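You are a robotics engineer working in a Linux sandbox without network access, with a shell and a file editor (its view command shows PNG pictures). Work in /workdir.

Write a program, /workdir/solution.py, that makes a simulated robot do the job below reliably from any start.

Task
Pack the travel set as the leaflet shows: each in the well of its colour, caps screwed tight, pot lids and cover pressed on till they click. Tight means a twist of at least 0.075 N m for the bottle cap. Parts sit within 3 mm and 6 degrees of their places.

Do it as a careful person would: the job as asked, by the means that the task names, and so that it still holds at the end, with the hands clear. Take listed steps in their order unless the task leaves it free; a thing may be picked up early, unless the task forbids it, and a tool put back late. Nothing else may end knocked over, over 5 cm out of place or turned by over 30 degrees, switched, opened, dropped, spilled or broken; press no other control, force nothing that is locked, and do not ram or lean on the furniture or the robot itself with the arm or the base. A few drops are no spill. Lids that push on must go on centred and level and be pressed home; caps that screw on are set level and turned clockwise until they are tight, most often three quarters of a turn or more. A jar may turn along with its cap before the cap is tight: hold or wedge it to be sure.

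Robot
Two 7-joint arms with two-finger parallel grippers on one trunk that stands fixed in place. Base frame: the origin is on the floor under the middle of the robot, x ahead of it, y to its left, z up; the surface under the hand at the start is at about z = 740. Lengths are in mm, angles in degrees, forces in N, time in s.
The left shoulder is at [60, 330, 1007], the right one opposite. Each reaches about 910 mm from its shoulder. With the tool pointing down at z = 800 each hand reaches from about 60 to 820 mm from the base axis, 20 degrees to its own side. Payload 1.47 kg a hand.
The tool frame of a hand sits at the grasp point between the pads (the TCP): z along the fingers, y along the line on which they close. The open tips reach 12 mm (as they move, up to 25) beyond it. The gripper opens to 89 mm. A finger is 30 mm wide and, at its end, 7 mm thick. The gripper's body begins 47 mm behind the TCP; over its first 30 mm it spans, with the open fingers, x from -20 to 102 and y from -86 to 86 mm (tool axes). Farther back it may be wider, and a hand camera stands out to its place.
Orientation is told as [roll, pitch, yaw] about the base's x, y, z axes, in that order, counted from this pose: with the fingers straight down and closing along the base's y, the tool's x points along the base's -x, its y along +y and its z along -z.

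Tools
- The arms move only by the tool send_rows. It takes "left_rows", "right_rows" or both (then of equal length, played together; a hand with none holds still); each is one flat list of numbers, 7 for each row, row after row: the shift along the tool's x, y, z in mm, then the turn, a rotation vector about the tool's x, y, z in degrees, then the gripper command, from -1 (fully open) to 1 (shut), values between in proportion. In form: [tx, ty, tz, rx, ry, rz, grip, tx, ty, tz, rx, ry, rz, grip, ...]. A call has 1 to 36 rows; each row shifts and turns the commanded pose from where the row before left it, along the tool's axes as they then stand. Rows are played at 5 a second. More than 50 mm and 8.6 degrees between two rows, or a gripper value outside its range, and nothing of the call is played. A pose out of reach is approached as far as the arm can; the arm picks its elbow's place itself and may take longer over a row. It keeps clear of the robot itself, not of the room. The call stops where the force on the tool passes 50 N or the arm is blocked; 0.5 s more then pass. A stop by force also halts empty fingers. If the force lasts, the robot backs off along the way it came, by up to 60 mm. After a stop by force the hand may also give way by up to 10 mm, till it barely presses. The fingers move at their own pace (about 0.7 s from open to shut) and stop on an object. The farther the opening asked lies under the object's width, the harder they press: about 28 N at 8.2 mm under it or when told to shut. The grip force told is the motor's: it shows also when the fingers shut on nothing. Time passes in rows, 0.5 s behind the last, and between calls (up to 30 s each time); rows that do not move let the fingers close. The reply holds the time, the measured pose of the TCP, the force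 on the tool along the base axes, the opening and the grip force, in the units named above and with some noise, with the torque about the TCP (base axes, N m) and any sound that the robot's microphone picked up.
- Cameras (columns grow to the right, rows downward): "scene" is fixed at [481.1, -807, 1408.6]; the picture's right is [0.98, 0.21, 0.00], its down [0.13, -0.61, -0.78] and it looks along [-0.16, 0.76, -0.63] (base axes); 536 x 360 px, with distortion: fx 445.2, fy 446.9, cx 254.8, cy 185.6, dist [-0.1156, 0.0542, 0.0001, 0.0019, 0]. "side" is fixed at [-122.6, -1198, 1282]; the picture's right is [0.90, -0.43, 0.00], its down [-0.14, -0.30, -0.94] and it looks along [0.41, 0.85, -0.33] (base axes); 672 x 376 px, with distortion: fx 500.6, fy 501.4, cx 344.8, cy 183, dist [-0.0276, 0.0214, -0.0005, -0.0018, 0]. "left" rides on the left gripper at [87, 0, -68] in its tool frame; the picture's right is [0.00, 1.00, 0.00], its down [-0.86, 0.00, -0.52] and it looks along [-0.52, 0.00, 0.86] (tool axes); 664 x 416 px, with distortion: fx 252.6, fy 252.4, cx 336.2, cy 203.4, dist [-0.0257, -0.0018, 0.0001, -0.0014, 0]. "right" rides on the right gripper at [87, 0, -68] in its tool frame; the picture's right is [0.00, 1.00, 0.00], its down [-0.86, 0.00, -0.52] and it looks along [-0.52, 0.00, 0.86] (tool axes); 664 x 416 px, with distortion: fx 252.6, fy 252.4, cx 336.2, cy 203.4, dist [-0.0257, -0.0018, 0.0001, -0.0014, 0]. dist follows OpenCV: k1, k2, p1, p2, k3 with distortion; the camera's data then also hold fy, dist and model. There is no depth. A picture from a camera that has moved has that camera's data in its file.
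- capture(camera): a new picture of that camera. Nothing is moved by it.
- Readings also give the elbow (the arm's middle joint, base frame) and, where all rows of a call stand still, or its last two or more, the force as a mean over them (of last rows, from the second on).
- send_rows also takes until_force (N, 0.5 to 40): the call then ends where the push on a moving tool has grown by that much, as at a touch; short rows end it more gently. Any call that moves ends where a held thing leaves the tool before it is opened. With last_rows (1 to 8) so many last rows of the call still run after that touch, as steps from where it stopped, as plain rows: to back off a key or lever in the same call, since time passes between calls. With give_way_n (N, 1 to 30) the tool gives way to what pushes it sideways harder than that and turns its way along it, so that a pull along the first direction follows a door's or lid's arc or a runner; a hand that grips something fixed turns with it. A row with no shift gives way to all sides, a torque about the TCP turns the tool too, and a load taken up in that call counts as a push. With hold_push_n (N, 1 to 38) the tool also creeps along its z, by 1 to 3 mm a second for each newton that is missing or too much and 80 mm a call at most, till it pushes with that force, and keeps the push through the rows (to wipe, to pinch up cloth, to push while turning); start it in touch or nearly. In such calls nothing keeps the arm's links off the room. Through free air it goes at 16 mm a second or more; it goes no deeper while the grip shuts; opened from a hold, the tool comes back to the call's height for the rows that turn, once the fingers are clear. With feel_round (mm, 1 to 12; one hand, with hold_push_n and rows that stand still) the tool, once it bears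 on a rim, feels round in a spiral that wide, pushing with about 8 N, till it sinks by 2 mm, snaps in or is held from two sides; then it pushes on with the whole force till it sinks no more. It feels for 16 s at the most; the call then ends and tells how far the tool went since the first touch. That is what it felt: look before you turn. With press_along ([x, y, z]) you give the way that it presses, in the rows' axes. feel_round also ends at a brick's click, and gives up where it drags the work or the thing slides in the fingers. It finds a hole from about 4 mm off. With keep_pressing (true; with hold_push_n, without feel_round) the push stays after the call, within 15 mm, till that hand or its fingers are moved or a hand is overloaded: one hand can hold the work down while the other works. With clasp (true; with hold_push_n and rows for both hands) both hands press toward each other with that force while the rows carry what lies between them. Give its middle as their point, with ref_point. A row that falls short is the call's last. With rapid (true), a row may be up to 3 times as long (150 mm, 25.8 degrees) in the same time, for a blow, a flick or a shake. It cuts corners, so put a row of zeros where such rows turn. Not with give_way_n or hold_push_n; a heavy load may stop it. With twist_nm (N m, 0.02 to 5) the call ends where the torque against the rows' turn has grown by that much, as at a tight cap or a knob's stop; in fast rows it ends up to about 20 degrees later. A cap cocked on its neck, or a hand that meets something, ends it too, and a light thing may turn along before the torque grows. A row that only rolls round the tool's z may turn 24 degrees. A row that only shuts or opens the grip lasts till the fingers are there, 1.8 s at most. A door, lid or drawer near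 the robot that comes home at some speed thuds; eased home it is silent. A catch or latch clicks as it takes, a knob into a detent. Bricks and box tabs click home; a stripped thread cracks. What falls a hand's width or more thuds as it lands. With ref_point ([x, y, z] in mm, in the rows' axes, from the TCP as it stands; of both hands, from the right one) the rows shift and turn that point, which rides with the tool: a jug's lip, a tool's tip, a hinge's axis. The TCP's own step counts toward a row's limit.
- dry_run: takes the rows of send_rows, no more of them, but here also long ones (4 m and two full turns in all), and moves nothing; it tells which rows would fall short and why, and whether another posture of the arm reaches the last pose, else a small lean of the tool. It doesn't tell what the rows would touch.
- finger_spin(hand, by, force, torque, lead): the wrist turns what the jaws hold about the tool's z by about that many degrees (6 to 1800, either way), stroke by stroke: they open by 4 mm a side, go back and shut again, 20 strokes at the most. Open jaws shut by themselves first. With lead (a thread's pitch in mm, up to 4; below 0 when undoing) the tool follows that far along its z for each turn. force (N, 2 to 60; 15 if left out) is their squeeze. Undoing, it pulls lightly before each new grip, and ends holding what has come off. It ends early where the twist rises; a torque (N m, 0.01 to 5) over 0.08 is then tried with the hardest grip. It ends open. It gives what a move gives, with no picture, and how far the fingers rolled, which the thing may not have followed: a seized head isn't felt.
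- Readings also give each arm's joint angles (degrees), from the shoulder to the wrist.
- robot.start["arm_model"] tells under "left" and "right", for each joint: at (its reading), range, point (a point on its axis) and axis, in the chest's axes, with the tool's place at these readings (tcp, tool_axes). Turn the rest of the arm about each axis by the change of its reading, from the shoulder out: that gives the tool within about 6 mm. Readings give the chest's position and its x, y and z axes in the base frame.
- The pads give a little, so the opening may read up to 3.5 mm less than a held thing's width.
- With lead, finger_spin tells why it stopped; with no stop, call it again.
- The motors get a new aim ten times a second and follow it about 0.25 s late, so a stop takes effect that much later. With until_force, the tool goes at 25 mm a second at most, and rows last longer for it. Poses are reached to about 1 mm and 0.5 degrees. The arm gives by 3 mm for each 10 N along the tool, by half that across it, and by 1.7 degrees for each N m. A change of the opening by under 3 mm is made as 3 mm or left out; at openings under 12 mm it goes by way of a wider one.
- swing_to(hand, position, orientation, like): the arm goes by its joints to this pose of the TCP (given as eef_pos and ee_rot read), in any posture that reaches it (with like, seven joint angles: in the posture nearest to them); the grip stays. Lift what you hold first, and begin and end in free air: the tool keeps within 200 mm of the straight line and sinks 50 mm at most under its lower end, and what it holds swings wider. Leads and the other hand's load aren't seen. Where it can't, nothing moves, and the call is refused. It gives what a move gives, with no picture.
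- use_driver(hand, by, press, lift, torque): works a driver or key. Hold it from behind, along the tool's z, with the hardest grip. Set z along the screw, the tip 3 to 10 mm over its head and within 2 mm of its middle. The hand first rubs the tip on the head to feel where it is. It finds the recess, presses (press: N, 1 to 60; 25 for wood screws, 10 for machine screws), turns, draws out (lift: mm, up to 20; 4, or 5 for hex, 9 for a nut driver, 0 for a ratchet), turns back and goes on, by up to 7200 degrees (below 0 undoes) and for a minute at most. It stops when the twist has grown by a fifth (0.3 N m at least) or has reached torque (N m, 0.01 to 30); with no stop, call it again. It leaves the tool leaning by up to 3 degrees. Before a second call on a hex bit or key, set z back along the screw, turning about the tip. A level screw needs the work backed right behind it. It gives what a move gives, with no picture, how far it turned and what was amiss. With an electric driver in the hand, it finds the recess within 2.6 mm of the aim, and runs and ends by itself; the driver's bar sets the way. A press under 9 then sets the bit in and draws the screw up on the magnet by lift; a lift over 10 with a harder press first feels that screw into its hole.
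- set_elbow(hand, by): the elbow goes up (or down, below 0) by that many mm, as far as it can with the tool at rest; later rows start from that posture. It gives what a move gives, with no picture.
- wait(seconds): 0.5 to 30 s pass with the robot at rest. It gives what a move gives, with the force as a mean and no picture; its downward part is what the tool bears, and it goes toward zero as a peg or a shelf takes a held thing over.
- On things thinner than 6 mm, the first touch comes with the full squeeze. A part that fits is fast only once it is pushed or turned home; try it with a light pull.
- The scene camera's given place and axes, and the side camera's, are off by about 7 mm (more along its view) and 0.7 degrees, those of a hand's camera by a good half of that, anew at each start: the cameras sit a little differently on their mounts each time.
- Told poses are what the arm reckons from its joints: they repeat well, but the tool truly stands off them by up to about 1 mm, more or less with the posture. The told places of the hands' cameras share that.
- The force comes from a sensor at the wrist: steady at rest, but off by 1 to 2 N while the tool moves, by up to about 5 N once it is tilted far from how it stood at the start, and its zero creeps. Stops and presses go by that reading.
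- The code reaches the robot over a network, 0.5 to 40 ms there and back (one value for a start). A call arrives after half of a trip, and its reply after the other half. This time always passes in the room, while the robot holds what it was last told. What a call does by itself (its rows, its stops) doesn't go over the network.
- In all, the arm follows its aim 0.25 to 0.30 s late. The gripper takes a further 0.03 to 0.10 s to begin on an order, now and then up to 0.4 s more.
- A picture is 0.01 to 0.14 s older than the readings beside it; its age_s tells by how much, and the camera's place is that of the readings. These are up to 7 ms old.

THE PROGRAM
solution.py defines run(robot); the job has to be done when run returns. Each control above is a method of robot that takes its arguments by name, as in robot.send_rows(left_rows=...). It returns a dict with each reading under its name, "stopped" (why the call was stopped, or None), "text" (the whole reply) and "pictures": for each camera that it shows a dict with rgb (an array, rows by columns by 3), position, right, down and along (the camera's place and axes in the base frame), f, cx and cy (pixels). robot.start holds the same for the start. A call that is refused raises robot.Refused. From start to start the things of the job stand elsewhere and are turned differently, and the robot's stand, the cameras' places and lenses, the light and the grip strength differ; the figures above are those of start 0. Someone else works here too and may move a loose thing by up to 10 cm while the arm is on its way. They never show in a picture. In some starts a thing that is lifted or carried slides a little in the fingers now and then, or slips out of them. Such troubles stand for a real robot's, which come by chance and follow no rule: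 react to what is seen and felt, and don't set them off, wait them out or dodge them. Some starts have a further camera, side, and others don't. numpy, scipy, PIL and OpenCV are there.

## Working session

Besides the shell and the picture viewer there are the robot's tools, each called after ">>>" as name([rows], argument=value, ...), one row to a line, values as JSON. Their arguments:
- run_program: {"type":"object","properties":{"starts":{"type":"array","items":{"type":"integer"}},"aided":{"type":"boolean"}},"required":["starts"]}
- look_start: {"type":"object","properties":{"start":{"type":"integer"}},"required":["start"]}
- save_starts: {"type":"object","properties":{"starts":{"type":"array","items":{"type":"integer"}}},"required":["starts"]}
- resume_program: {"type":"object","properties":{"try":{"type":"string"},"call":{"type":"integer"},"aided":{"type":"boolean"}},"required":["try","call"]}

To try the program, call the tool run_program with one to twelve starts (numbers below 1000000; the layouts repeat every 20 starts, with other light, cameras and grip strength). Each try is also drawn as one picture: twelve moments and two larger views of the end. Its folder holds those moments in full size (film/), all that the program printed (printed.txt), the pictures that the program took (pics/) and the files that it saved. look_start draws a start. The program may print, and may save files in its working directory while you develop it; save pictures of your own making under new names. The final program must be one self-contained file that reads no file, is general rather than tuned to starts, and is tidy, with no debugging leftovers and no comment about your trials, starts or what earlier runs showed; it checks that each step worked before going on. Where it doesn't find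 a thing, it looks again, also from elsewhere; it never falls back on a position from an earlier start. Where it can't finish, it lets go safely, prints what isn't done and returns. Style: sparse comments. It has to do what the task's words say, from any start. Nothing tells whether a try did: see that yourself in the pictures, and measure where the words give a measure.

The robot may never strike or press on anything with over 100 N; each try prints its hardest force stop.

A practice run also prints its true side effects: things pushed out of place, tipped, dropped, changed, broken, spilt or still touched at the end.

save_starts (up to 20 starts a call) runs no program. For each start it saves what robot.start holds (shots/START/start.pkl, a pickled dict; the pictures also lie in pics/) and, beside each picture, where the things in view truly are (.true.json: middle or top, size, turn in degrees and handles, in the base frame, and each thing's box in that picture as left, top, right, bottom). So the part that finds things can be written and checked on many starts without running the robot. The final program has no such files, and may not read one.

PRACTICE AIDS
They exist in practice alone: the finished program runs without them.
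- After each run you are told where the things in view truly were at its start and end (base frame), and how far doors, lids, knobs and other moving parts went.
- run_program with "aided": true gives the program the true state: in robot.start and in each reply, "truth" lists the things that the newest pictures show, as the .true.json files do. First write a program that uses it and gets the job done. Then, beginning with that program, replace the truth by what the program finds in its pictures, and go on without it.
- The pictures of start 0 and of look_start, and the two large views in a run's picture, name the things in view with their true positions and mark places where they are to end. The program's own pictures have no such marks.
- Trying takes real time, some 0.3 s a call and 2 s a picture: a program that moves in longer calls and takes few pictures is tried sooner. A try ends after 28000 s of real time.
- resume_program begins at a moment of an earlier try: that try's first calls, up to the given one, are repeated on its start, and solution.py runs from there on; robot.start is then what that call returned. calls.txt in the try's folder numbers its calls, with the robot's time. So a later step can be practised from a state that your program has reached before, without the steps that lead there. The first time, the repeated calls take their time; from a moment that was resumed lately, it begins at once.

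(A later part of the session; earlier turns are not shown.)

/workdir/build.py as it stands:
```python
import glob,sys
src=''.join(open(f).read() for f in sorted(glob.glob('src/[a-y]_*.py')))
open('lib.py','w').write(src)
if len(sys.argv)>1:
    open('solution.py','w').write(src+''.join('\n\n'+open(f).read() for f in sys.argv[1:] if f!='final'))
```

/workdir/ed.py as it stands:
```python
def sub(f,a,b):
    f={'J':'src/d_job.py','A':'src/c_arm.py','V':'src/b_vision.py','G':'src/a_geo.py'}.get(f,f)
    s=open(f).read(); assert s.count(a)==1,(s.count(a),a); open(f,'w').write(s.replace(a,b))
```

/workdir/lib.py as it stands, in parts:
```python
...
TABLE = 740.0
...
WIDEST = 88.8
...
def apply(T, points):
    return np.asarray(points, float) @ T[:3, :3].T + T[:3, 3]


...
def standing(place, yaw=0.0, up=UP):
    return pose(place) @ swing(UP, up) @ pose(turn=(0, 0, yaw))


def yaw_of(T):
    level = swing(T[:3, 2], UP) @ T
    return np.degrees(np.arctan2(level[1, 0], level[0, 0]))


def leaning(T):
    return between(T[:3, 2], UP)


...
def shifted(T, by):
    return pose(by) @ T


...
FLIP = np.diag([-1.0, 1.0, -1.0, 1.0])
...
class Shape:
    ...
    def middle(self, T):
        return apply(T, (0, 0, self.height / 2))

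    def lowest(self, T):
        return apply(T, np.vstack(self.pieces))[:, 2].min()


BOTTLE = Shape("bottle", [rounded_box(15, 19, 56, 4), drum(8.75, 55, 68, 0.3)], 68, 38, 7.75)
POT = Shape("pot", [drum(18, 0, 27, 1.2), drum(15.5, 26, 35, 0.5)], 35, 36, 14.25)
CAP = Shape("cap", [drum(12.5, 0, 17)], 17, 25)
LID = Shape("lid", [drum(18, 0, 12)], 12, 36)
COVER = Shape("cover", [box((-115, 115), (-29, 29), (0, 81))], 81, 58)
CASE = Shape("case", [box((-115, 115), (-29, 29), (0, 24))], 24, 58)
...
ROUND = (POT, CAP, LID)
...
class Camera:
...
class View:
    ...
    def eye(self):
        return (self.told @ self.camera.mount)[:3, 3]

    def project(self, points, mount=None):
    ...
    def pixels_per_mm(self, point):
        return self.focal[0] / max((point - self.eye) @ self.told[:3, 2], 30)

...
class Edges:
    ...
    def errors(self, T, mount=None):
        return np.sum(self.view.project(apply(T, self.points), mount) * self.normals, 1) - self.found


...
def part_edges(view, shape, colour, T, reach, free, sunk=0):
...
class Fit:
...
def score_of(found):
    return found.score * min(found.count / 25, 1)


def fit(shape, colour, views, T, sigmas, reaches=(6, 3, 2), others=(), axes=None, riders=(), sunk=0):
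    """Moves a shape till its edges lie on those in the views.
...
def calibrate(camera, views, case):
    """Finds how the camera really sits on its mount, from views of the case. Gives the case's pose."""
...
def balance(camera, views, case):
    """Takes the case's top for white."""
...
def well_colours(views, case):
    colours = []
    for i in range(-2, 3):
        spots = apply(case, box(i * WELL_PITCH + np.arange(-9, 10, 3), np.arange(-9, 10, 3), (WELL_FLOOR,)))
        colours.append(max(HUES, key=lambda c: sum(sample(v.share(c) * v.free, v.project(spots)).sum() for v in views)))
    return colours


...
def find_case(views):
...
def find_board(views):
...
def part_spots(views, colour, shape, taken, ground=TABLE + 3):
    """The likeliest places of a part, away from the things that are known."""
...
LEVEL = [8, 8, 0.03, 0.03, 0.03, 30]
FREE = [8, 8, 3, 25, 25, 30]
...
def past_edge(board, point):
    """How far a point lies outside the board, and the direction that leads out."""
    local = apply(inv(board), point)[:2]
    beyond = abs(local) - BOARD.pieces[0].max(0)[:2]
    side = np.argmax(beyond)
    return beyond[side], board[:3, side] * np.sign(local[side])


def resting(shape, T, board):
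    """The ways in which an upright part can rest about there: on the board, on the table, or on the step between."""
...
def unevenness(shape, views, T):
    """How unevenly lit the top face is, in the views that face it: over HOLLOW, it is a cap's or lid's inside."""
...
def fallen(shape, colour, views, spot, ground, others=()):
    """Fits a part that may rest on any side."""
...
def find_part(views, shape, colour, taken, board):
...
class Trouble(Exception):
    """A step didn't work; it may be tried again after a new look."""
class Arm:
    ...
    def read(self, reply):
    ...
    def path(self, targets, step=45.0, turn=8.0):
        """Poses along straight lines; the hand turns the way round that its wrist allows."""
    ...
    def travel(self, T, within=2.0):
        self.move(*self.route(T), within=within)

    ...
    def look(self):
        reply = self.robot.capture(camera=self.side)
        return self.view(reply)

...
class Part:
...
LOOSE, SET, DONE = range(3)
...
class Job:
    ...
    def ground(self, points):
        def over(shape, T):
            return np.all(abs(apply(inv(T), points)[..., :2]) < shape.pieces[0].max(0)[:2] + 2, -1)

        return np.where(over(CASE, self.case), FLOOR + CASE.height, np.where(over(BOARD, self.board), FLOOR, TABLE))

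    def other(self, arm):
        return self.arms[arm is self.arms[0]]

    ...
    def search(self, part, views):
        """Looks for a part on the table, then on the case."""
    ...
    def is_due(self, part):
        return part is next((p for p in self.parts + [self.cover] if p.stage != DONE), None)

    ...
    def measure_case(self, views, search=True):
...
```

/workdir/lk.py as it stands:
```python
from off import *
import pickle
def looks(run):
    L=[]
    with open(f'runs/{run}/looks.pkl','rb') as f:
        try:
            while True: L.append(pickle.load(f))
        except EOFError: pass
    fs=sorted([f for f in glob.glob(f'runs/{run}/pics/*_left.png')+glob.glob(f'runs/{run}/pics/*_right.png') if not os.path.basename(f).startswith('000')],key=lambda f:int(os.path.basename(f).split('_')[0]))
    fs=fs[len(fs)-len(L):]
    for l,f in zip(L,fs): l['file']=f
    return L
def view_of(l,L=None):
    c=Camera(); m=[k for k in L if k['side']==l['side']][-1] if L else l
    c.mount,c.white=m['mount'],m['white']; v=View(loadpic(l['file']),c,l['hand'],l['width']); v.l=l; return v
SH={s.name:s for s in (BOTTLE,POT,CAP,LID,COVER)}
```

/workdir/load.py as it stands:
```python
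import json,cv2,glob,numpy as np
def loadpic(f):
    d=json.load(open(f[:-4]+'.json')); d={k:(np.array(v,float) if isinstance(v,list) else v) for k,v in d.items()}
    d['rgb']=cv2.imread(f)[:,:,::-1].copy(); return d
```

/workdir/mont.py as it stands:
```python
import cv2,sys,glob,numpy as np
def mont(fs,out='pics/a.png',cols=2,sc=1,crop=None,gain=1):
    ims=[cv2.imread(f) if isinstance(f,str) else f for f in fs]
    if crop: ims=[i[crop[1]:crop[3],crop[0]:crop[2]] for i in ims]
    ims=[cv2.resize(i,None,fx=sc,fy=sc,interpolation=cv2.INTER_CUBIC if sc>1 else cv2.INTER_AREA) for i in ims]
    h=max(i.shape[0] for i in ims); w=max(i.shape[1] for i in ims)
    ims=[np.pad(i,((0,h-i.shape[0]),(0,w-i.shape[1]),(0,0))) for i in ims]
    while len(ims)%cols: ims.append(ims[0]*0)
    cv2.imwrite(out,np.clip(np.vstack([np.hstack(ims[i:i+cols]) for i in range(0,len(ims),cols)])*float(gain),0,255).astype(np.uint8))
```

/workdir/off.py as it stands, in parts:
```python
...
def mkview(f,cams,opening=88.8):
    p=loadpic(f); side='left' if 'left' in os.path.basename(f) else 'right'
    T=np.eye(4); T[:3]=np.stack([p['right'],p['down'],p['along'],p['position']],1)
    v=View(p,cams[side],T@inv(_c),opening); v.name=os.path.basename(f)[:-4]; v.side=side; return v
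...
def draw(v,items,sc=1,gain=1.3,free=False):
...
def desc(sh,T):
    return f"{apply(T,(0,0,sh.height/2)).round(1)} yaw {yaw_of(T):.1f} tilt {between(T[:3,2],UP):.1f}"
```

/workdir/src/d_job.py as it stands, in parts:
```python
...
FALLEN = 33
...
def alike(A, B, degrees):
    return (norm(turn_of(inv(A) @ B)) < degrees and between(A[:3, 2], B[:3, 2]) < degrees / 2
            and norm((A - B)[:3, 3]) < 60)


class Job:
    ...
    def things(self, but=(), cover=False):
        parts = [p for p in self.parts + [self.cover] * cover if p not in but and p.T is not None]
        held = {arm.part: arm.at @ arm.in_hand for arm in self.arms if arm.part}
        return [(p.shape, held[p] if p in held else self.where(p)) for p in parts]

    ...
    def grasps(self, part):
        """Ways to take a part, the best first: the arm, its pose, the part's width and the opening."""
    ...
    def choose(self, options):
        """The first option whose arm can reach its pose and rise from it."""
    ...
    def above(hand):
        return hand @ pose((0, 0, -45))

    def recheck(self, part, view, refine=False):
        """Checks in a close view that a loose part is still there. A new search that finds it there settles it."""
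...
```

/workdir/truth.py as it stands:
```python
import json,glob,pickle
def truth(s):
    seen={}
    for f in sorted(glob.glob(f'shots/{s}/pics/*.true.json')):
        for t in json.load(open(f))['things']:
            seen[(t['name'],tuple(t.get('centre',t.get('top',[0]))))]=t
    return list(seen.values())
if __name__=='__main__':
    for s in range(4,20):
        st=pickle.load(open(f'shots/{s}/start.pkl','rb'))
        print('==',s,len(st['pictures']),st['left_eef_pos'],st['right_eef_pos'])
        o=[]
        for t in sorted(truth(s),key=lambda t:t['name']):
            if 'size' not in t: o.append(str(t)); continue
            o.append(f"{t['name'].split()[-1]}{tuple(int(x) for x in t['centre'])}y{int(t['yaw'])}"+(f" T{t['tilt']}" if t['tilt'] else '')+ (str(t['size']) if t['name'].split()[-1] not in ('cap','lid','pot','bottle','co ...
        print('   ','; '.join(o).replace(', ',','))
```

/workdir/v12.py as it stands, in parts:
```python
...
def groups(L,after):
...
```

View /workdir/pics/a.png

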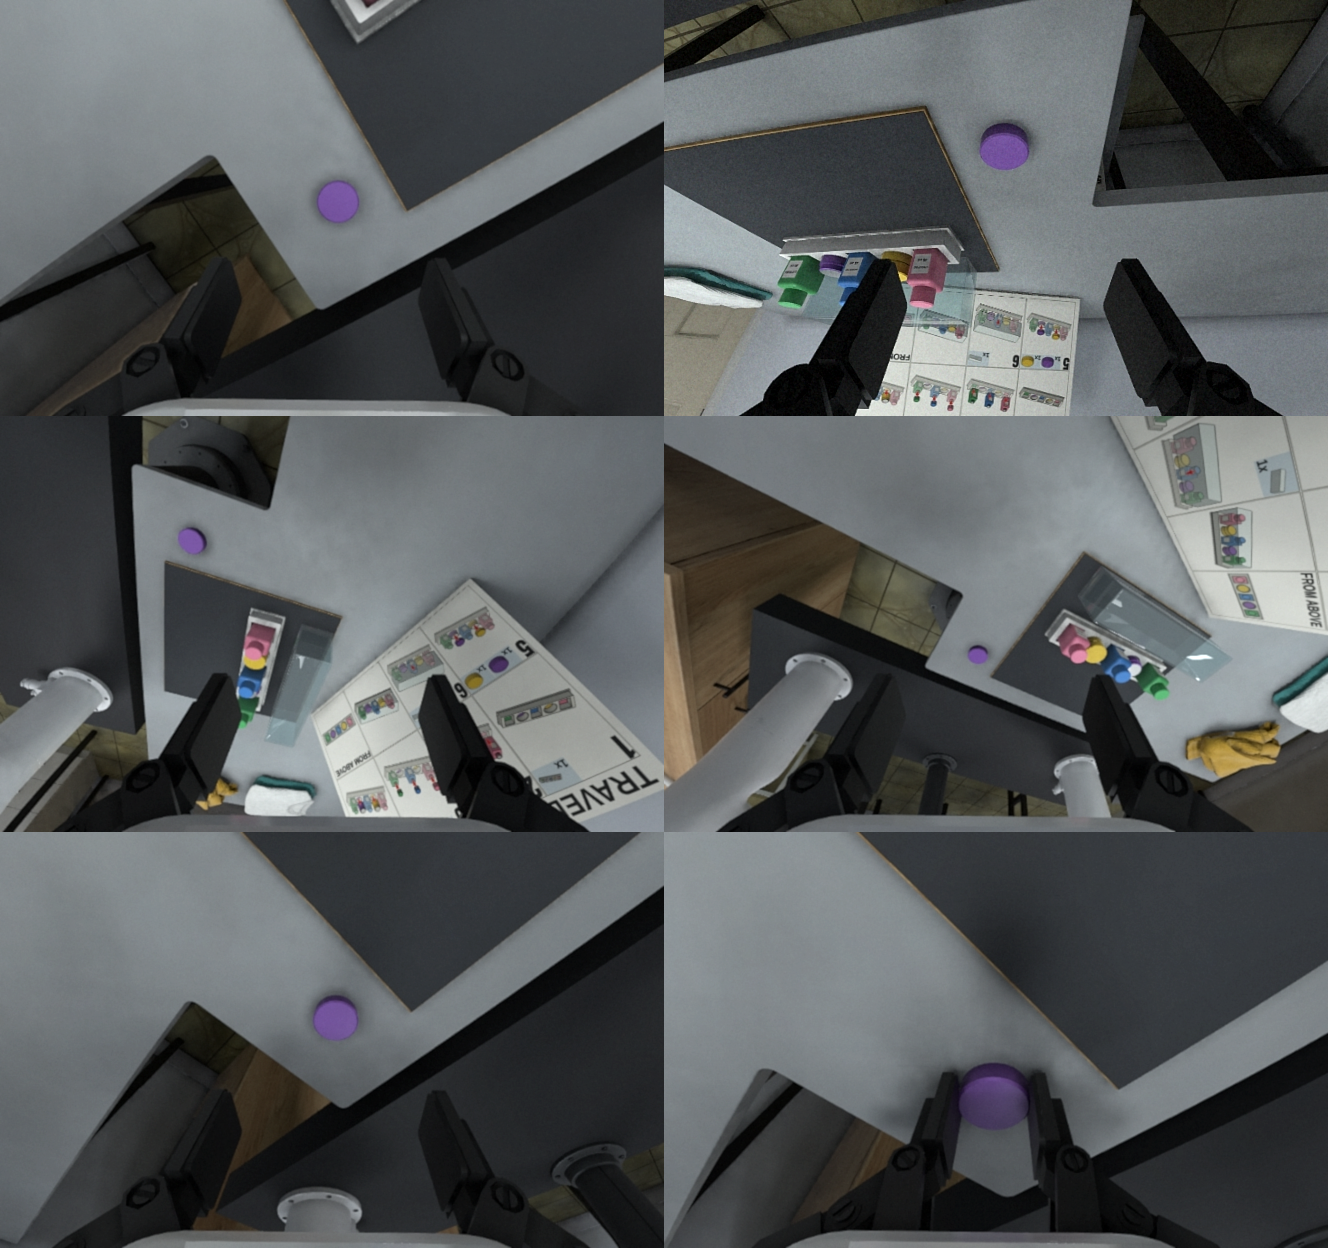

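```bash
cd /workdir && cat dev.py && cat lg.sh && python build.py dev.py
```

```text
np.set_printoptions(suppress=True)
import sys as _sys, time as _time
_L=open('log.txt','w'); _N=[0,0.0]
def _log(*a): print(f"[{_N[0]} {_N[1]:.0f}s]",*a,file=_L,flush=True)
def _d(sh,T): return f"{sh.middle(T).round(1)} y{yaw_of(T):.1f} t{leaning(T):.1f}"
_fit=fit
def fit(shape,colour,views,T,*a,**k):
    f=_fit(shape,colour,views,T,*a,**k); who=_sys._getframe(1).f_code.co_name
    if who in ('<listcomp>','<genexpr>'): who=_sys._getframe(2).f_code.co_name
    if who not in ('find_part','settle','find_cover','in_fingers','fallen','find_loose','likeliest','likeness','search_cover'):
        ax=k.get('axes'); d=shape.middle(f.T)-shape.middle(T); r=turn_of(f.T@inv(T))
        if ax is not None: d=d@ax[:3,:3]; r=r@ax[:3,:3]
        _log('   fit',who,colour or '',shape.name,len(views),_d(shape,f.T),'d',d.round(1),r.round(1),f"s{f.score:.2f} n{f.count}")
    return f
def _wrap(cls,name,post):
    o=getattr(cls,name)
    def w(self,*a,**k):
        r=o(self,*a,**k); post(self,r,*a); return r
    setattr(cls,name,w)
_wrap(Arm,'feel',lambda s,r,*a:_log('   feel',_sys._getframe(2).f_code.co_name,s.side,s.at[:3,3].round(1),f"left {r:.1f}",'off',apply(inv(a[0]),s.at[:3,3])[:2].round(1),s.force))
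_wrap(Arm,'take',lambda s,r,*a:_log('   take',s.part,s.side,f"w{s.width} yaw {yaw_of(s.at@FLIP):.0f} pitch {np.degrees(np.arcsin(s.at[2,0])):.0f} j7 {s.wrist}",s.part.shape.middle(s.in_hand).round(1)))
_inf=Job.in_fingers
def _i2(arm,view):
    r=_inf(arm,view); (lambda:None)(); _c=lambda:0
    if _sys._getframe(1).f_code.co_name=='check_hold':
        b=arm.seen_in_hand; c=np.vstack(arm.part.shape.pieces); _log('   HOLD',arm.part,f"slid {norm(apply(r.T,c)-apply(b.T,c),axis=1).max():.1f} s{b.score:.2f}>{r.score:.2f}")
    return r
Job.in_fingers=staticmethod(_i2)
def _near(p):
    tr=[t for t in _TR.get('now') or [] if t['name'].endswith(p.shape.name)]
    if p.T is None or not tr: return ''
    t=min(tr,key=lambda t:norm(p.shape.middle(p.T)-t['centre'])); return f"true {t['centre']} t{t['tilt']}"
_wrap(Job,'search',lambda s,r,p,*a:_log('   found',p,'stage',p.stage,None if p.T is None else _d(p.shape,p.T),_near(p)))
_ti=Trouble.__init__
def _t(self,*a): _log('TROUBLE',*a); _ti(self,*a)
Trouble.__init__=_t
_pack=Job.pack
def _p(self,part): _log('PACK',part); return _pack(self,part)
Job.pack=_p
import pickle as _pk
_look=Arm.look; _JOB=[]; _ji=Job.__init__
def _j(self,r): _JOB.append(self); _ji(self,r)
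Job.__init__=_j
_LK=open('looks.pkl','wb')
def _lk(self):
    v=_look(self); J=_JOB[0]
    _pk.dump(dict(call=_N[0],side=self.side,told=v.told,hand=self.at,width=self.width,mount=self.camera.mount,white=self.camera.white,case=J.case,board=J.board,
      parts=[(p.shape.name,p.colour,p.well,p.T,p.stage) for p in J.parts+[J.cover]],held=str(self.part),in_hand=self.in_hand,truth=_TR.get('now'),who=_sys._getframe(1).f_code.co_name),_LK); _LK.flush()
    return v
Arm.look=_lk
_TR={'last':{}}
def _truth(o,n):
    tr=o.get('truth')
    if not tr or not _JOB: return
    tr=tr['things'] if isinstance(tr,dict) else tr
    _TR['now']=tr
    for a in _JOB[0].arms:
        if a.part and n=='capture' and a.side in o['pictures']:
            c=a.part.shape.middle(a.at@a.in_hand); ts=[t for t in tr if t['name'].endswith(a.part.shape.name)]
            if ts:
                t=min(ts,key=lambda t:norm(c-t['centre'])); _log('   TRUE held',a.part,'off',((t['centre']-c)@a.at[:3,:3]).round(1),'tilt',t['tilt'],'est',round(leaning(a.at@a.in_hand)))
    if n=='capture':
        for t in tr:
            if 'centre' not in t or t['name'].split()[-1] not in ('cap','lid','pot','bottle','cover','case'): continue
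            seen=_TR['last'].setdefault(t['name'],[])
            if _N[0]>50 and t['centre'][2]<800 and all(norm(np.subtract(t['centre'],c))>6 for c in seen) and not any(a.part and norm(a.part.shape.middle(a.at@a.in_hand)-t['centre'])<8 for a in _JOB[0].arms) and (abs(apply(inv(_JOB[0].case),t['centre'])[1])>8 or 'case' in t['name']):
                _log('   TRUE new',t['name'],t['centre'],'tilt',t['tilt'])
            seen.append(t['centre'])
class _Proxy:
    def __init__(s,r): s.r=r; s.start=r.start; s.Refused=r.Refused; s.f=open('calls_full.txt','w')
    def __getattr__(s,n):
        def call(**k):
            o=getattr(s.r,n)(**k); _N[0]+=1; _N[1]=o.get('clock',_N[1])
            side='left' if 'left_rows' in k or k.get('camera')=='left' else 'right'
            fr=_sys._getframe(1); names=[]
            while fr and len(names)<4: names.append(fr.f_code.co_name); fr=fr.f_back
            heard=[l for l in o['text'].splitlines() if l.startswith('heard')]
            if n=='dry_run':
                line=o['text'][:200]
                if 'short' in line: _log('   dry',side,names[2],line[line.find('('):])
            elif n=='capture': line=''
            else: line=f"{o[side+'_eef_pos']} {o[side+'_ee_rot']} F{o[side+'_contact_force']} M{o[side+'_moment']} w{o[side+'_grip_width']} f{o[side+'_finger_force']} j{o[side+'_joint angles']} {o['stopped'] or ''} {heard or ''}"
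            print(_N[0],n,side,'<'.join(names[1:]),line,file=s.f,flush=True)
            _truth(o,n)
            if heard: _log('   ',heard,names[1:])
            if o['stopped'] and 'until_force' not in k: _log('   stop',names[1:],o['stopped'][:150],o[side+'_moment'])
            return o
        return call
_run=run
def run(robot):
    _run(_Proxy(robot)); _log('END')
#!/bin/bash
# lg.sh run [pattern]
grep -E "${2:-TROUBLE|END|dry|stop}" runs/$1/log.txt | sed 's/  */ /g; s/\[ /[/g; s/ \]/]/g' | cut -c1-${3:-150}
```

>>> run_program(starts=[97,94], aided=true)

```text
start 97: the program ran to its end; ended at 967 s after 656 calls; force stops 0; side effects: none; picture: runs/051_start97/film.png
truly, at the start (base frame, mm): travel case middle [403.0, -115.0, 758.0], turned -90.0 degrees; travel bottle middle [274.0, -347.0, 774.0], turned 146.0 degrees; cream pot middle [366.0, 50.0, 761.0], turned 124.0 degrees; travel bottle middle [323.0, -55.0, 780.0], turned -90.0 degrees; cream pot middle [355.0, -326.0, 757.0], turned -138.0 degrees; travel bottle middle [323.0, -115.0, 780.0], turned -90.0 degrees; bottle cap middle [450.0, 42.0, 753.0], turned -175.0 degrees; pot lid middle [260.0, -115.0, 752.0], turned -90.0 degrees; bottle cap middle [248.0, -193.0, 754.0], turned -113.0 degrees; pot lid middle [274.0, 82.0, 746.0], turned -65.0 degrees; bottle cap middle [228.0, -54.0, 753.0], turned -110.0 degrees; case cover middle [490.0, -115.0, 786.0], turned -90.0 degrees; black work board middle [378.0, -115.0, 743.0], turned -90.0 degrees; travel leaflet middle [707.0, -59.0, 873.0], turned -109.0 degrees
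truly, at the end (base frame, mm): travel case middle [408.0, -110.0, 758.0], turned -86.0 degrees; travel bottle middle [402.0, -24.0, 786.0], turned -87.0 degrees; cream pot middle [405.0, -67.0, 769.0], turned 100.0 degrees; travel bottle middle [408.0, -110.0, 786.0], turned -89.0 degrees; cream pot middle [411.0, -152.0, 769.0], turned -43.0 degrees; travel bottle middle [414.0, -196.0, 786.0], turned -89.0 degrees; bottle cap middle [402.0, -24.0, 817.0], turned -167.0 degrees; pot lid middle [405.0, -67.0, 786.0], turned -41.0 degrees; bottle cap middle [408.0, -110.0, 817.0], turned -126.0 degrees; pot lid middle [411.0, -152.0, 787.0], turned -107.0 degrees; bottle cap middle [414.0, -196.0, 817.0], turned -32.0 degrees; case cover middle [408.0, -110.0, 792.0], turned -86.0 degrees; yellow t-shirt middle [332.0, -602.0, 763.0], its own corners (two of the hem, then the upper outer ends) [[243.0, -622.0, 742.0], [313.0, -681.0, 755.0], [388.0, -690.0, 751.0], [297.0, -501.0, 741.0]], the middle of its top edge [439.0, -635.0, 754.0], 24% lying open; folded white t-shirt middle [568.0, -614.0, 770.0], turned -89.0 degrees; folded teal t-shirt middle [575.0, -608.0, 750.0], turned -91.0 degrees
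the pink bottle slid in the fingers
the fingers missed the yellow pot
The set is packed.

start 94: the program ran to its end; ended at 1088 s after 730 calls; force stops 0; side effects: none; picture: runs/051_start94/film.png
truly, at the start (base frame, mm): travel case middle [453.0, -115.0, 758.0], turned -90.0 degrees; travel bottle middle [377.0, -90.0, 780.0], turned 7.0 degrees; cream pot middle [302.0, -114.0, 763.0], turned 51.0 degrees; travel bottle middle [318.0, -181.0, 780.0], turned 178.0 degrees; cream pot middle [340.0, -237.0, 763.0], turned -180.0 degrees; travel bottle middle [339.0, -312.0, 774.0], turned 102.0 degrees; bottle cap middle [318.0, 41.0, 753.0], turned 47.0 degrees; pot lid middle [519.0, 42.0, 750.0], turned 66.0 degrees; bottle cap middle [278.0, -236.0, 753.0], turned 119.0 degrees; pot lid middle [474.0, 135.0, 746.0], turned 132.0 degrees; bottle cap middle [302.0, -57.0, 754.0], turned 129.0 degrees; case cover middle [540.0, -115.0, 786.0], turned -90.0 degrees; black work board middle [428.0, -115.0, 743.0], turned -90.0 degrees; travel leaflet middle [753.0, -68.0, 873.0], turned -95.0 degrees
truly, at the end (base frame, mm): travel case middle [457.0, -107.0, 758.0], turned -89.0 degrees; travel bottle middle [456.0, -21.0, 786.0], turned -90.0 degrees; cream pot middle [456.0, -64.0, 769.0], turned 98.0 degrees; travel bottle middle [457.0, -106.0, 786.0], turned 89.0 degrees; cream pot middle [458.0, -149.0, 769.0], turned -104.0 degrees; travel bottle middle [459.0, -192.0, 786.0], turned 89.0 degrees; bottle cap middle [456.0, -21.0, 817.0], turned 79.0 degrees; pot lid middle [456.0, -64.0, 786.0], turned 100.0 degrees; bottle cap middle [457.0, -106.0, 817.0], turned 47.0 degrees; pot lid middle [458.0, -149.0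, 786.0], turned 73.0 degrees; bottle cap middle [459.0, -192.0, 817.0], turned 176.0 degrees; case cover middle [458.0, -106.0, 793.0], turned -89.0 degrees; yellow t-shirt middle [382.0, -602.0, 763.0], its own corners (two of the hem, then the upper outer ends) [[293.0, -622.0, 742.0], [363.0, -681.0, 755.0], [438.0, -690.0, 751.0], [347.0, -501.0, 741.0]], the middle of its top edge [489.0, -635.0, 754.0], 24% lying open; folded white t-shirt middle [618.0, -614.0, 770.0], turned -89.0 degrees; folded teal t-shirt middle [625.0, -608.0, 750.0], turned -91.0 degrees
the pink bottle slid in the fingers
the blue bottle slid in the fingers
there is no room round the yellow lid
The set is packed.
```

```bash
cd /workdir && ./lg.sh 051_start94 "yellow lid|TROUBLE" | tail -22; ./lg.sh 051_start97 "purple lid" | tail -12; cat > v38.py <<'EOF'
from off import *
import sys
def setup(run):
    cams={'left':Camera(),'right':Camera()}
    fs=sorted([f for f in glob.glob(f'runs/{run}/pics/*.png') if not os.path.basename(f).startswith('000') and f[-8:] in('left.png','ight.png')],key=lambda f:int(os.path.basename(f).split('_')[0]))
    calls=[int(l.split()[0]) for l in open(f'runs/{run}/calls.txt') if 'capture' in l]
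    V=dict(zip(calls,fs))
    vs=[mkview(f,cams) for f in fs[:14]]
    f=find_case(vs[:6])
    for s,c in cams.items():
        own=[v for v in vs if v.side==s]; g=calibrate(c,own,f.T); balance(c,own,g.T)
    return cams,V,g.T,find_board(vs).T,vs
if __name__=='__main__':
    cams,V,case,board,vs=setup('050_start97')
    print('first',desc(LID,find_part(vs,LID,'purple',[(CASE,case)],board).T))
    for a,b in ((596,596),(610,625),(639,660),(669,684),(688,688)):
        g=[mkview(f,cams) for c,f in V.items() if a<=c<=b]
        print(a,part_spots(g,'purple',LID,[(CASE,case)]))
        r=find_part(g,LID,'purple',[(CASE,case)],board); print(a,len(g),desc(LID,r.T),r.score,r.count,unevenness(LID,g,r.T),past_edge(board,LID.middle(r.T))[0])
EOF
python v38.py
```

```text
[44 52s] found yellow lid stage 0 [519.4 41.2 750.6] y0.7 t16.4 true [519.0, 42.0, 750.0] t15
[59 82s] TROUBLE the pink bottle slid in the fingers
[132 188s] TROUBLE the blue bottle slid in the fingers
[530 809s] PACK yellow lid
[535 818s] fit recheck yellow lid 1 [521.6 42.1 750.6] y-1.3 t16.4 d [2. 1.1 -0.] [4.8 11.7 -3.4] s0.92 n54
[535 818s] TROUBLE there is no room round the yellow lid
[559 848s] found yellow lid stage 0 [520.6 42.5 750.3] y0.3 t15.3 true [520.0, 43.0, 750.0] t14
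[559 848s] PACK yellow lid
[564 860s] fit recheck yellow lid 1 [520.5 43.1 750.3] y0.2 t15.3 d [-0.1 0.6 0.] [-0. 0.7 -0.2] s0.90 n55
[570 870s] take yellow lid right w36.3 yaw -90 pitch -16 j7 -27.7 [0.2 0. 21.2]
[571 870s] TRUE held yellow lid off [-0.6 -0. -1.6] tilt 16 est 15
[571 870s] fit learn_hold yellow lid 1 [520.1 42.5 750.5] y-89.9 t15.3 d [-0.7 0.1 -0.] [0. -0. -0.] s0.58 n36
[582 889s] fit set_aside yellow lid 1 [360.4 -115.2 752.] y-90.2 t0.0 d [0.6 -0.3 0.] [-0. -0. 0.] s0.97 n56
[585 891s] fit recheck yellow lid 1 [360. -115.3 752.] y-90.2 t0.0 d [-0.4 -0.2 0.] [-0. 0. -0.] s1.00 n58
[591 901s] take yellow lid right w35.9 yaw -120 pitch -0 j7 -17.3 [0.9 0. 20.5]
[592 901s] TRUE held yellow lid off [-0.2 -0.9 0.] tilt 0 est 0
[592 901s] fit learn_hold yellow lid 1 [360.2 -114.6 752.] y-120.1 t0.2 d [0.7 -0. -0.] [-0. -0. 0.] s0.98 n60
[595 904s] TRUE held yellow lid off [-1.1 0.3 -0.3] tilt 0 est 0
[595 904s] HOLD yellow lid slid 0.2 s0.98>0.98
[597 906s] TRUE held yellow lid off [-0.1 -0.2 -0.5] tilt 1 est 0
[597 906s] HOLD yellow lid slid 0.2 s0.98>1.00
[46 54s] found purple lid stage 0 [274.5 83.2 746.] y0.0 t0.0 true [274.0, 82.0, 746.0] t0
[556 825s] PACK purple lid
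[560 834s] fit recheck purple lid 1 [274.2 82.6 746.] y0.0 t0.0 d [-0.1 -0.4 -0.] [-0. -0. 0.] s0.94 n51
[566 844s] take purple lid left w36.5 yaw 135 pitch 0 j7 3.9 [0.2 0. 20.9]
[567 844s] TRUE held purple lid off [0.3 -1.1 0.] tilt 0 est 0
[567 844s] fit learn_hold purple lid 1 [274.3 82.2 746.] y134.9 t0.1 d [0.4 -0.1 -0.] [0. -0. 0.] s0.86 n50
[570 847s] TRUE held purple lid off [-0.5 -0. -0.5] tilt 0 est 0
[570 847s] HOLD purple lid slid 0.2 s0.95>0.79
[572 849s] TRUE held purple lid off [-0.5 -1. -0.7] tilt 0 est 0
[572 849s] HOLD purple lid slid 0.2 s0.95>0.98
first [274.3  83.  746. ] yaw 0.0 tilt 0.0
596 [array([275.,  83.])]
596 1 [274.6  82.8 746. ] yaw -0.0 tilt 0.0 1.0 52 0.047468352201066856 46.29149256252373
610 [array([275.,  83.])]
610 6 [274.6  83.2 746. ] yaw 0.0 tilt 0.0 0.7638888888888888 110 0.03962628724044591 46.689814694034055
639 [array([275.,  83.]), array([293.,  65.])]
639 8 [275.4  82.2 746. ] yaw -0.0 tilt 0.0 0.8186813186813187 149 0.04446299557037194 45.64230206216939
669 [array([275.,  83.])]
669 6 [274.6  83.  746. ] yaw -0.0 tilt 0.0 0.8 120 0.04534468959565147 46.47128708019187
688 [array([275.,  83.])]
688 1 [274.7  82.6 746. ] yaw -0.0 tilt 0.0 0.9642857142857143 54 0.030396296358232093 46.09300651583993
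```

```bash
cd /workdir && cat > v39.py <<'EOF'
from v38 import *
import lib,pickle
from v12 import R
cams,V,case,board,vs=setup('050_start97')
def hand(v): return f"{v.hand[:3,3].round(1)} yaw {yaw_of(v.hand@FLIP):.0f} lean {leaning(v.hand@FLIP):.0f}"
for c in (596,629,688): print(c,hand(mkview(V[c],cams)))
J=Job(R); J.case=standing((408,-107,746),-88); J.board=board
cols=well_colours(vs,case); print(cols,yaw_of(case))
J.case=standing((408,-107,746),yaw_of(case)+2)
for shape, top, wells in ((BOTTLE, CAP, (-2, 0, 2)), (POT, LID, (-1, 1))):
    bases = [Part(shape, cols[i + 2], i) for i in wells]
    J.parts += bases + [Part(top, p.colour, p.well, p) for p in bases]
for p in J.parts: p.stage=DONE; p.T=np.eye(4)
p=next(p for p in J.parts if str(p)=='purple lid'); p.stage=LOOSE
of=lib.fallen
def f2(*a):
    r=of(*a); print('   fallen',a[3],a[4],desc(LID,r.T),round(r.score,2),r.count); return r
lib.fallen=f2
for a,b in ((610,625),(639,660),(669,684)):
    g=[mkview(f,cams) for c,f in V.items() if a<=c<=b]; J.measure_case(g); p.T=None; J.search(p,g); print(a,desc(LID,p.T))
EOF
python v39.py
```

```text
596 [253.5  95.9 862.7] yaw 148 lean 21
629 [249.6  91.7 866.2] yaw -10 lean 23
688 [275.8  83.  856.7] yaw 135 lean 0
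['pink', 'yellow', 'blue', 'purple', 'green'] -90.03581136075223
   fallen [287.  83.] 770.0 [275.   83.3 750.9] yaw 5.8 tilt 22.4 0.92 128
   fallen [287.  56.] 770.0 [291.2  55.8 776. ] yaw -0.0 tilt 0.0 0.16 25
610 [275.   83.3 750.9] yaw 5.8 tilt 22.4
639 [275.4  82.2 746. ] yaw -0.0 tilt 0.0
669 [274.6  83.  746. ] yaw -0.0 tilt 0.0
```

```bash
cd /workdir && cat > v40.py <<'EOF'
from v38 import *
cams,V,case,board,vs=setup('050_start97')
g=[mkview(f,cams) for c,f in V.items() if 610<=c<=625]
T=standing((274.6,83.2,740))
ims=[]
for v in g:
    u=v.project(LID.middle(T)); 
    S=part_edges(v,LID,'purple',T,2,v.free)[0]; e=S.errors(T)
    print(v.name,u.round(),round(v.pixels_per_mm(T[:3,3]),2),S.expected,len(e),e.round(1))
    im=draw(v,[(LID,T)],sc=6); x,y=(u*6).astype(int)
    if 0<x<im.shape[1] and 0<y<im.shape[0]: im=np.pad(im,((150,150),(150,150),(0,0))); ims.append(im[y:y+300,x:x+300])
mont(ims,'pics/a.png',3)
EOF
python v40.py
```

```text
662_left [436.  94.] 0.73 36 34 [-0.1 -0.1 -0.  -0.4 -0.2 -0.4 -0.5 -0.3 -0.5 -0.2 -0.1 -0.   0.   0.2
  1.   1.5  1.6  1.5  1.9  1.5  1.5  1.5  1.5  1.5  1.5  1.2  0.8  0.2
  0.3  0.2 -0.  -0.3 -0.  -0.1]
665_left [375. 202.] 0.58 27 23 [ 0.1 -0.  -0.2 -0.4 -0.1 -0.3 -0.2  0.  -0.   0.3  0.1 -0.1  0.4  0.5
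  1.5  1.5  1.4  1.5  1.5  1.4  1.   0.2  0.1]
669_left [254. 170.] 0.63 30 28 [ 1.   0.5 -0.1 -0.4 -0.3 -0.5 -0.   0.5  0.2  0.2  0.2  0.4  0.4  0.4
  0.6  1.   0.9  0.8  0.7  1.   1.5  1.5  1.5  1.5  1.5  1.   1.5  1.5]
672_right [ 138. -197.] 1.22 0 0 []
675_right [148. 197.] 0.6 29 29 [ 0.3  0.9  1.1  1.   0.3  0.3  0.5  0.3  0.5  0.4  0.3  0.3  0.4  0.1
  0.2  0.4 -0.2 -0.2  0.1  0.6  1.6  0.4 -0.7 -0.6 -0.5 -0.2  0.1 -1.1
 -0.4]
678_right [397. 277.] 0.49 22 22 [ 1.   0.5  0.4  0.4  0.2 -0.  -0.7 -0.4 -0.  -0.3  0.1 -0.2  1.  -0.9
  0.8  0.8  0.1  1.2  1.5  1.8  1.5  1. ]
```

View /workdir/pics/a.png

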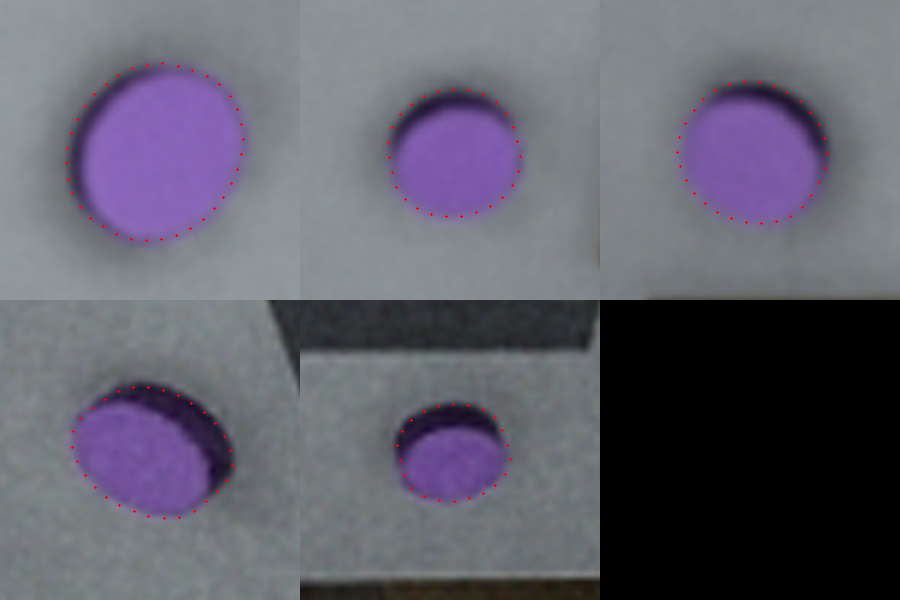

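```bash
cd /workdir && python build.py && cp lib.py lib_old.py && cat > /tmp/e.py <<'EOF'
from ed import sub
sub('V', '''def settle(shape, colour, views, T, board, others=()):
    """Fits an upright part; it is taken to rest on the ground unless the views clearly say otherwise."""
    best = Fit(T, 0.0, 0)
    for way, rest in resting(shape, T, board).items():
        rough = fit(shape, colour, views, rest, LEVEL, (5, 3), others).T
        rest = resting(shape, rough, board).get(way)
        if rest is not None:
            best = max(best, fit(shape, colour, views, rest, LEVEL, (3, 2), others), key=score_of)
    if best.score < 0.8:
        free = fit(shape, colour, views, best.T, FREE, (5, 4, 3, 2), others)
        best = free if free.score > best.score + 0.15 else best
    return best
''', '''def sliding(shape):
    """How an upright part may move over the ground; a round one keeps the way in which it leans."""
    return LEVEL[:5] + [1 if shape in ROUND else LEVEL[5]]


def settle(shape, colour, views, T, board, others=()):
    """Fits an upright part that rests on the ground."""
    best = Fit(T, 0.0, 0)
    for way, rest in resting(shape, T, board).items():
        rough = fit(shape, colour, views, rest, sliding(shape), (5, 3), others).T
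        rest = resting(shape, rough, board).get(way)
        if rest is not None:
            sigmas = LEVEL if len(views) > 1 else sliding(shape)
            best = max(best, fit(shape, colour, views, rest, sigmas, (3, 2), others), key=score_of)
    return best


def leans(shape, free, level, others, board):
    """Whether a free fit beats a level one; it must do so by far where there is nothing to lean on."""
    skin = apply(free.T, shape.skin)
    propped = abs(past_edge(board, shape.middle(free.T))[0]) < max(shape.width, shape.height) / 2 + 4
    propped |= any(cKDTree(apply(T, other.skin)).query(skin)[0].min() < 6 for other, T in others)
    return free.score > level.score + (0.12 if propped else 0.35) and skin[:, 2].min() > TABLE - 2
''')
sub('V', 'def fallen(shape, colour, views, spot, ground, others=()):', 'def fallen(shape, colour, views, spot, ground, others, board):')
sub('V', '''        if free.score > found.score + 0.1 and shape.lowest(free.T) > TABLE - 2:
            found = free
''', '''        found = free if leans(shape, free, found, others, board) else found
''')
sub('V', '''        best = max(best, settle(shape, colour, views, rough.T, board), key=score_of)
''', '''        found = settle(shape, colour, views, rough.T, board)
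        if found.score < 0.8:
            free = fit(shape, colour, views, found.T, FREE, (5, 4, 3, 2))
            found = free if leans(shape, free, found, taken, board) else found
        best = max(best, found, key=score_of)
''')
sub('V', 'fallen(shape, colour, views, spot, ground, taken)', 'fallen(shape, colour, views, spot, ground, taken, board)')
sub('J', '''            fits += [fallen(shape, part.colour, views, spot, top, others)
                     for spot in part_spots(views, part.colour, shape, others, top)]
            found = max(found, *fits[1:], key=score_of)
''', '''            fits += [fallen(shape, part.colour, views, spot, top, others, self.board)
                     for spot in part_spots(views, part.colour, shape, others, top)
                     if np.all(abs(apply(inv(self.case), (*spot, top))[:2]) < CASE.pieces[0].max(0)[:2] + 15)]
            found = max(found, *fits[1:], key=score_of)
''')
EOF
grep -n "fallen(\|settle(" src/*.py dev.py
```

```text
src/b_vision.py:597:def settle(shape, colour, views, T, board, others=()):
src/b_vision.py:649:def fallen(shape, colour, views, spot, ground, others=()):
src/b_vision.py:684:        best = max(best, settle(shape, colour, views, rough.T, board), key=score_of)
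src/b_vision.py:693:        best = max(best, fallen(shape, colour, views, spot, ground, taken), key=score_of)
src/d_job.py:159:            fits += [fallen(shape, part.colour, views, spot, top, others)
```

```bash
cd /workdir && python - <<'EOF'
s=open('/tmp/e.py').read()
i=s.index("sub('J', '''            fits += [fallen")
s=s[:i]+'''sub('J', """            fits += [fallen(shape, part.colour, views, spot, top, others)
                     for spot in part_spots(views, part.colour, shape, others, top)]
            found = max(found, *fits[1:], key=score_of)
""", """            fits += [fallen(shape, part.colour, views, spot, top, others, self.board)
                     for spot in part_spots(views, part.colour, shape, others, top)]
            on_case = max(fits[1:], key=score_of)
            found = on_case if leans(shape, on_case, found, taken, self.board) else found
""")
sub('J', """        found = find_part(views, shape, part.colour, others + [(CASE, self.case)], self.board)
""", """        taken = others + [(CASE, self.case)]
        found = find_part(views, shape, part.colour, taken, self.board)
""")
sub('V', "free.score > level.score + (0.12 if propped", "score_of(free) > score_of(level) + (0.12 if propped")
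sub('J', """        found = fit(part.shape, part.colour, [view], part.T, LEVEL, (5, 3, 2, 1.5), self.things([part]))
        if part is self.cover:  # this view shows too little of its ends
            along = part.T[:3, 0]
            found.T = shifted(found.T, along * ((part.T - found.T)[:3, 3] @ along))
""", """        shape, others = part.shape, self.things([part])
        found = fit(shape, part.colour, [view], part.T, sliding(shape) if refine else LEVEL, (5, 3, 2, 1.5), others)
        if part is self.cover:  # this view shows too little of its ends
            along = part.T[:3, 0]
            found.T = shifted(found.T, along * ((part.T - found.T)[:3, 3] @ along))
        elif refine and leaning(part.T) > 3:
            rest = settle(shape, part.colour, [view], part.T, self.board, others)
            found = rest if score_of(rest) > max(score_of(found) + 0.05, 0.85) else found
""")
sub('J', "before, part.doubted = part.doubted, part.shape.middle(part.T)", "before, part.doubted = part.doubted, shape.middle(part.T)")
sub('J', """    def pick(self, part):
        arm, hand = self.choose(self.grasps(part))[:2]
        upright = leaning(part.T) < FALLEN
        arm.opening = WIDEST
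        arm.travel(self.above(hand))
        self.recheck(part, arm.look(), upright and part.shape is not COVER)
        option = next((o for o in self.grasps(part) if o[0] is arm and alike(o[1], hand, 14)), None)
        if not option:
            raise Trouble(f"there is no room round the {part}")
        _, hand, width, arm.opening = option
""", """    def approach(self, part, refine):
        \\"\\"\\"Takes a hand over a part and gives the grasp that goes with what it sees from there.\\"\\"\\"
        for _ in range(3):
            arm, hand = self.choose(self.grasps(part))[:2]
            arm.opening = WIDEST
            arm.travel(self.above(hand))
            self.recheck(part, arm.look(), refine)
            for option in self.grasps(part):
                if option[0] is arm and alike(option[1], hand, 14):
                    return option
        raise Trouble(f"there is no room round the {part}")

    def pick(self, part):
        upright = leaning(part.T) < FALLEN
        arm, hand, width, arm.opening = self.approach(part, upright and part is not self.cover)
""")
'''
open('/tmp/e.py','w').write(s)
EOF
PYTHONPATH=. python /tmp/e.py && python build.py && python v39.py 2>&1 | tail -8; sed -n '/def approach/,/arm.take/p' src/d_job.py
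```

```text
629 [249.6  91.7 866.2] yaw -10 lean 23
688 [275.8  83.  856.7] yaw 135 lean 0
['pink', 'yellow', 'blue', 'purple', 'green'] -90.03581136075223
   fallen [287.  83.] 770.0 [275.   83.3 750.9] yaw 5.8 tilt 22.4 0.92 128
   fallen [287.  56.] 770.0 [291.2  55.8 776. ] yaw -0.0 tilt 0.0 0.16 25
610 [274.6  83.2 746. ] yaw 0.0 tilt 0.0
639 [275.4  82.2 746. ] yaw -0.0 tilt 0.0
669 [274.6  83.  746. ] yaw -0.0 tilt 0.0
    def approach(self, part, refine):
        """Takes a hand over a part and gives the grasp that goes with what it sees from there."""
        for _ in range(3):
            arm, hand = self.choose(self.grasps(part))[:2]
            arm.opening = WIDEST
            arm.travel(self.above(hand))
            self.recheck(part, arm.look(), refine)
            for option in self.grasps(part):
                if option[0] is arm and alike(option[1], hand, 14):
                    return option
        raise Trouble(f"there is no room round the {part}")

    def pick(self, part):
        upright = leaning(part.T) < FALLEN
        arm, hand, width, arm.opening = self.approach(part, upright and part is not self.cover)
        part.tried += (hand,)
        if arm.feel(hand, part.shape.height - GRIP_HEIGHT[part.shape] + 4 if upright else 25) > 2.5:
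            raise Trouble(f"the fingers met something at the {part}")
        arm.take(part, width)
```

```bash
cd /workdir && python - <<'EOF'
from ed import sub
sub('J', '''        arm, hand, width, arm.opening = self.approach(part, upright and part is not self.cover)
        part.tried += (hand,)
''', '''        arm, hand, width, opening = self.approach(part, upright and part is not self.cover)
        arm.opening = opening
        part.tried += (hand,)
''')
EOF
python build.py; cat > v41.py <<'EOF'
# search regression, old lib against new, on all groups of views in logged runs
from v12 import groups,looks,R
from load import loadpic
from multiprocessing import Pool
import lib,lib_old,glob,os,sys,pickle,time,numpy as np
from numpy.linalg import norm
def job(M,l):
    SH={s.name:s for s in (M.BOTTLE,M.POT,M.CAP,M.LID)}
    J=M.Job(R); J.case,J.board=l['case'],l['board']
    for n,c,w,T,st in l['parts'][:-1]:
        base=next((p for p in J.parts if p.colour==c),None); J.parts.append(M.Part(SH[n],c,w,base,T,st))
    J.cover.T,J.cover.stage=l['parts'][-1][3:]
    return J
def view(M,l,L):
    c=M.Camera(); m=[k for k in L if k['side']==l['side']][-1]; c.mount,c.white=m['mount'],m['white']
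    return M.View(loadpic(l['file']),c,l['hand'],l['width'])
def one(run):
    L=looks(run); first=next(i for i,l in enumerate(L) if len(l['parts'])>5); out=[]
    G=[(L[:first],L[first],True)]+[(g,g[-1],False) for g in groups(L,L[first]['call']) if len(g)>=3]
    for g,state,initial in G:
        res=[]
        for M in (lib_old,lib):
            J=job(M,state); vs=[view(M,l,L) for l in g]; r={}
            loose=[p for p in J.parts if p.stage==0]
            if g[0]['hand'][2,3]<1000 and not initial:
                loose=[p for p in loose if J.is_due(p)]
            if initial:
                for p in loose: p.T=None
            for p in loose:
                keep=p.T; p.T=None; J.search(p,vs)
                tr=[t for l in g for t in l['truth'] or [] if t['name'].endswith(p.shape.name)]
                if p.stage: r[str(p)]=('stage',p.stage); p.stage=0; p.T=keep
                elif p.T is None or not tr: r[str(p)]=None; p.T=keep
                else:
                    c=p.shape.middle(p.T); t=min(tr,key=lambda t:norm(c-t['centre']))
                    r[str(p)]=(round(norm(c-t['centre']),1),round(M.leaning(p.T)),t['tilt'])
            res.append(r)
        out+=[(run,g[0]['call'],len(g),k,res[0][k],res[1][k]) for k in res[0]]
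    return out
if __name__=='__main__':
    runs=[os.path.basename(d) for r in sys.argv[1:] for d in sorted(glob.glob(f'runs/{r}_*')) if os.path.exists(d+'/looks.pkl')]
    with Pool(2) as p: A=sum(p.map(one,runs,1),[])
    pickle.dump(A,open('/tmp/v41.pkl','wb'))
    def bad(r): return r is None or (r[0]!='stage' and (r[0]>3 or abs(r[1]-r[2])>7))
    print(len(A),'bad old',sum(bad(a[4]) for a in A),'new',sum(bad(a[5]) for a in A))
    for a in A:
        if bad(a[4]) or bad(a[5]): print(*a)
EOF
time OMP_NUM_THREADS=1 python v41.py 043 044 051
```

```text
313 bad old 3 new 3
043_start58 5 14 blue cap (np.float64(1.8), 26, 17) (np.float64(1.8), 26, 17)
044_start75 240 6 yellow pot (np.float64(266.0), 90, 0) (np.float64(266.0), 90, 0)
044_start75 289 8 yellow pot (np.float64(264.8), 90, 0) (np.float64(264.8), 90, 0)
real	4m24.758s
user	8m19.583s
sys	0m1.612s
```

```bash
cd /workdir && ./lg.sh 044_start75 "yellow pot|TROUBLE" | head -30; cat > v42.py <<'EOF'
from v41 import *
from off import draw,mont,desc
M=lib
L=looks('044_start75'); g=[g for g in groups(L,50) if g[0]['call']==240][0]
J=job(M,g[-1]); vs=[view(M,l,L) for l in g]
p=next(p for p in J.parts if str(p)=='yellow pot'); print(desc(M.POT,p.T)); p.T=None
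f=M.find_part(vs,M.POT,'yellow',J.things([p])+[(M.CASE,J.case)],J.board); print(desc(M.POT,f.T),f.score,f.count)
print([(t['centre'],t['tilt']) for l in g for t in l['truth'] if 'pot'==t['name'][-3:]])
print(M.part_spots(vs,'yellow',M.POT,J.things([p])+[(M.CASE,J.case)]))
mont([draw(v,[(M.POT,f.T)]) for v in vs],'pics/a.png',2)
EOF
python v42.py
```

```text
[46 55s] found yellow pot stage 0 [407.6 87.6 757.5] y0.0 t0.0 true [408.0, 88.0, 757.0] t0
[231 361s] TROUBLE the blue cap slipped out of the fingers
[271 412s] TROUBLE the blue cap slid in the fingers
[455 700s] PACK yellow pot
[458 703s] fit recheck yellow pot 1 [406.8 87.4 757.5] y0.0 t0.0 d [-0.1 -0.4 -0.] [0. 0. 0.] s1.00 n87
[464 713s] take yellow pot left w35.6 yaw 135 pitch -0 j7 -48.1 [0.7 0. 21.6]
[465 713s] TRUE held yellow pot off [1.1 -0.5 -0.5] tilt 0 est 0
[465 713s] fit learn_hold yellow pot 1 [406.5 87.4 757.5] y134.8 t0.1 d [-0.3 0.2 0.] [0. 0. -0.] s0.99 n100
[468 716s] TRUE held yellow pot off [0.9 -0.2 -0.3] tilt 0 est 0
[468 716s] HOLD yellow pot slid 0.2 s1.00>0.99
[470 718s] TRUE held yellow pot off [0.7 -1.1 -0.3] tilt 0 est 0
[470 718s] HOLD yellow pot slid 0.2 s1.00>0.52
[479 731s] fit sits yellow pot 1 [412.7 -82.5 769.5] y-93.7 t0.0 d [-0.7 1.3 0.] [0. -0. 0.] s0.45 n22
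[491 746s] fit sits yellow pot 4 [412.9 -83.7 769.5] y-93.6 t0.0 d [-0.3 -0.1 0.] [0. 0. -0.] s0.98 n325
[530 804s] fit base_offset yellow pot 1 [413.6 -83.7 769.5] y-93.9 t0.0 d [-0.7 -0.3 -0.] [0. -0. 0.] s1.00 n51
[407.6  87.6 757.5] yaw 0.0 tilt 0.0
[ 320.1 -533.2  758. ] yaw -42.1 tilt 90.0 0.6346153846153846 33
[([408.0, 88.0, 757.0], 0), ([448.0, -300.0, 757.0], 0), ([408.0, 88.0, 757.0], 0), ([448.0, -300.0, 757.0], 0), ([408.0, 88.0, 757.0], 0), ([448.0, -300.0, 757.0], 0), ([408.0, 88.0, 757.0], 0), ([448.0, -300.0, 757.0], 0), ([408.0, 88.0, 757.0], 0), ([448.0, -300.0, 757.0], 0), ([408.0, 88.0, 757.0], 0), ([448.0, -300.0, 757.0], 0)]
[array([ 281., -520.]), array([ 332., -520.]), array([ 296., -499.])]
```

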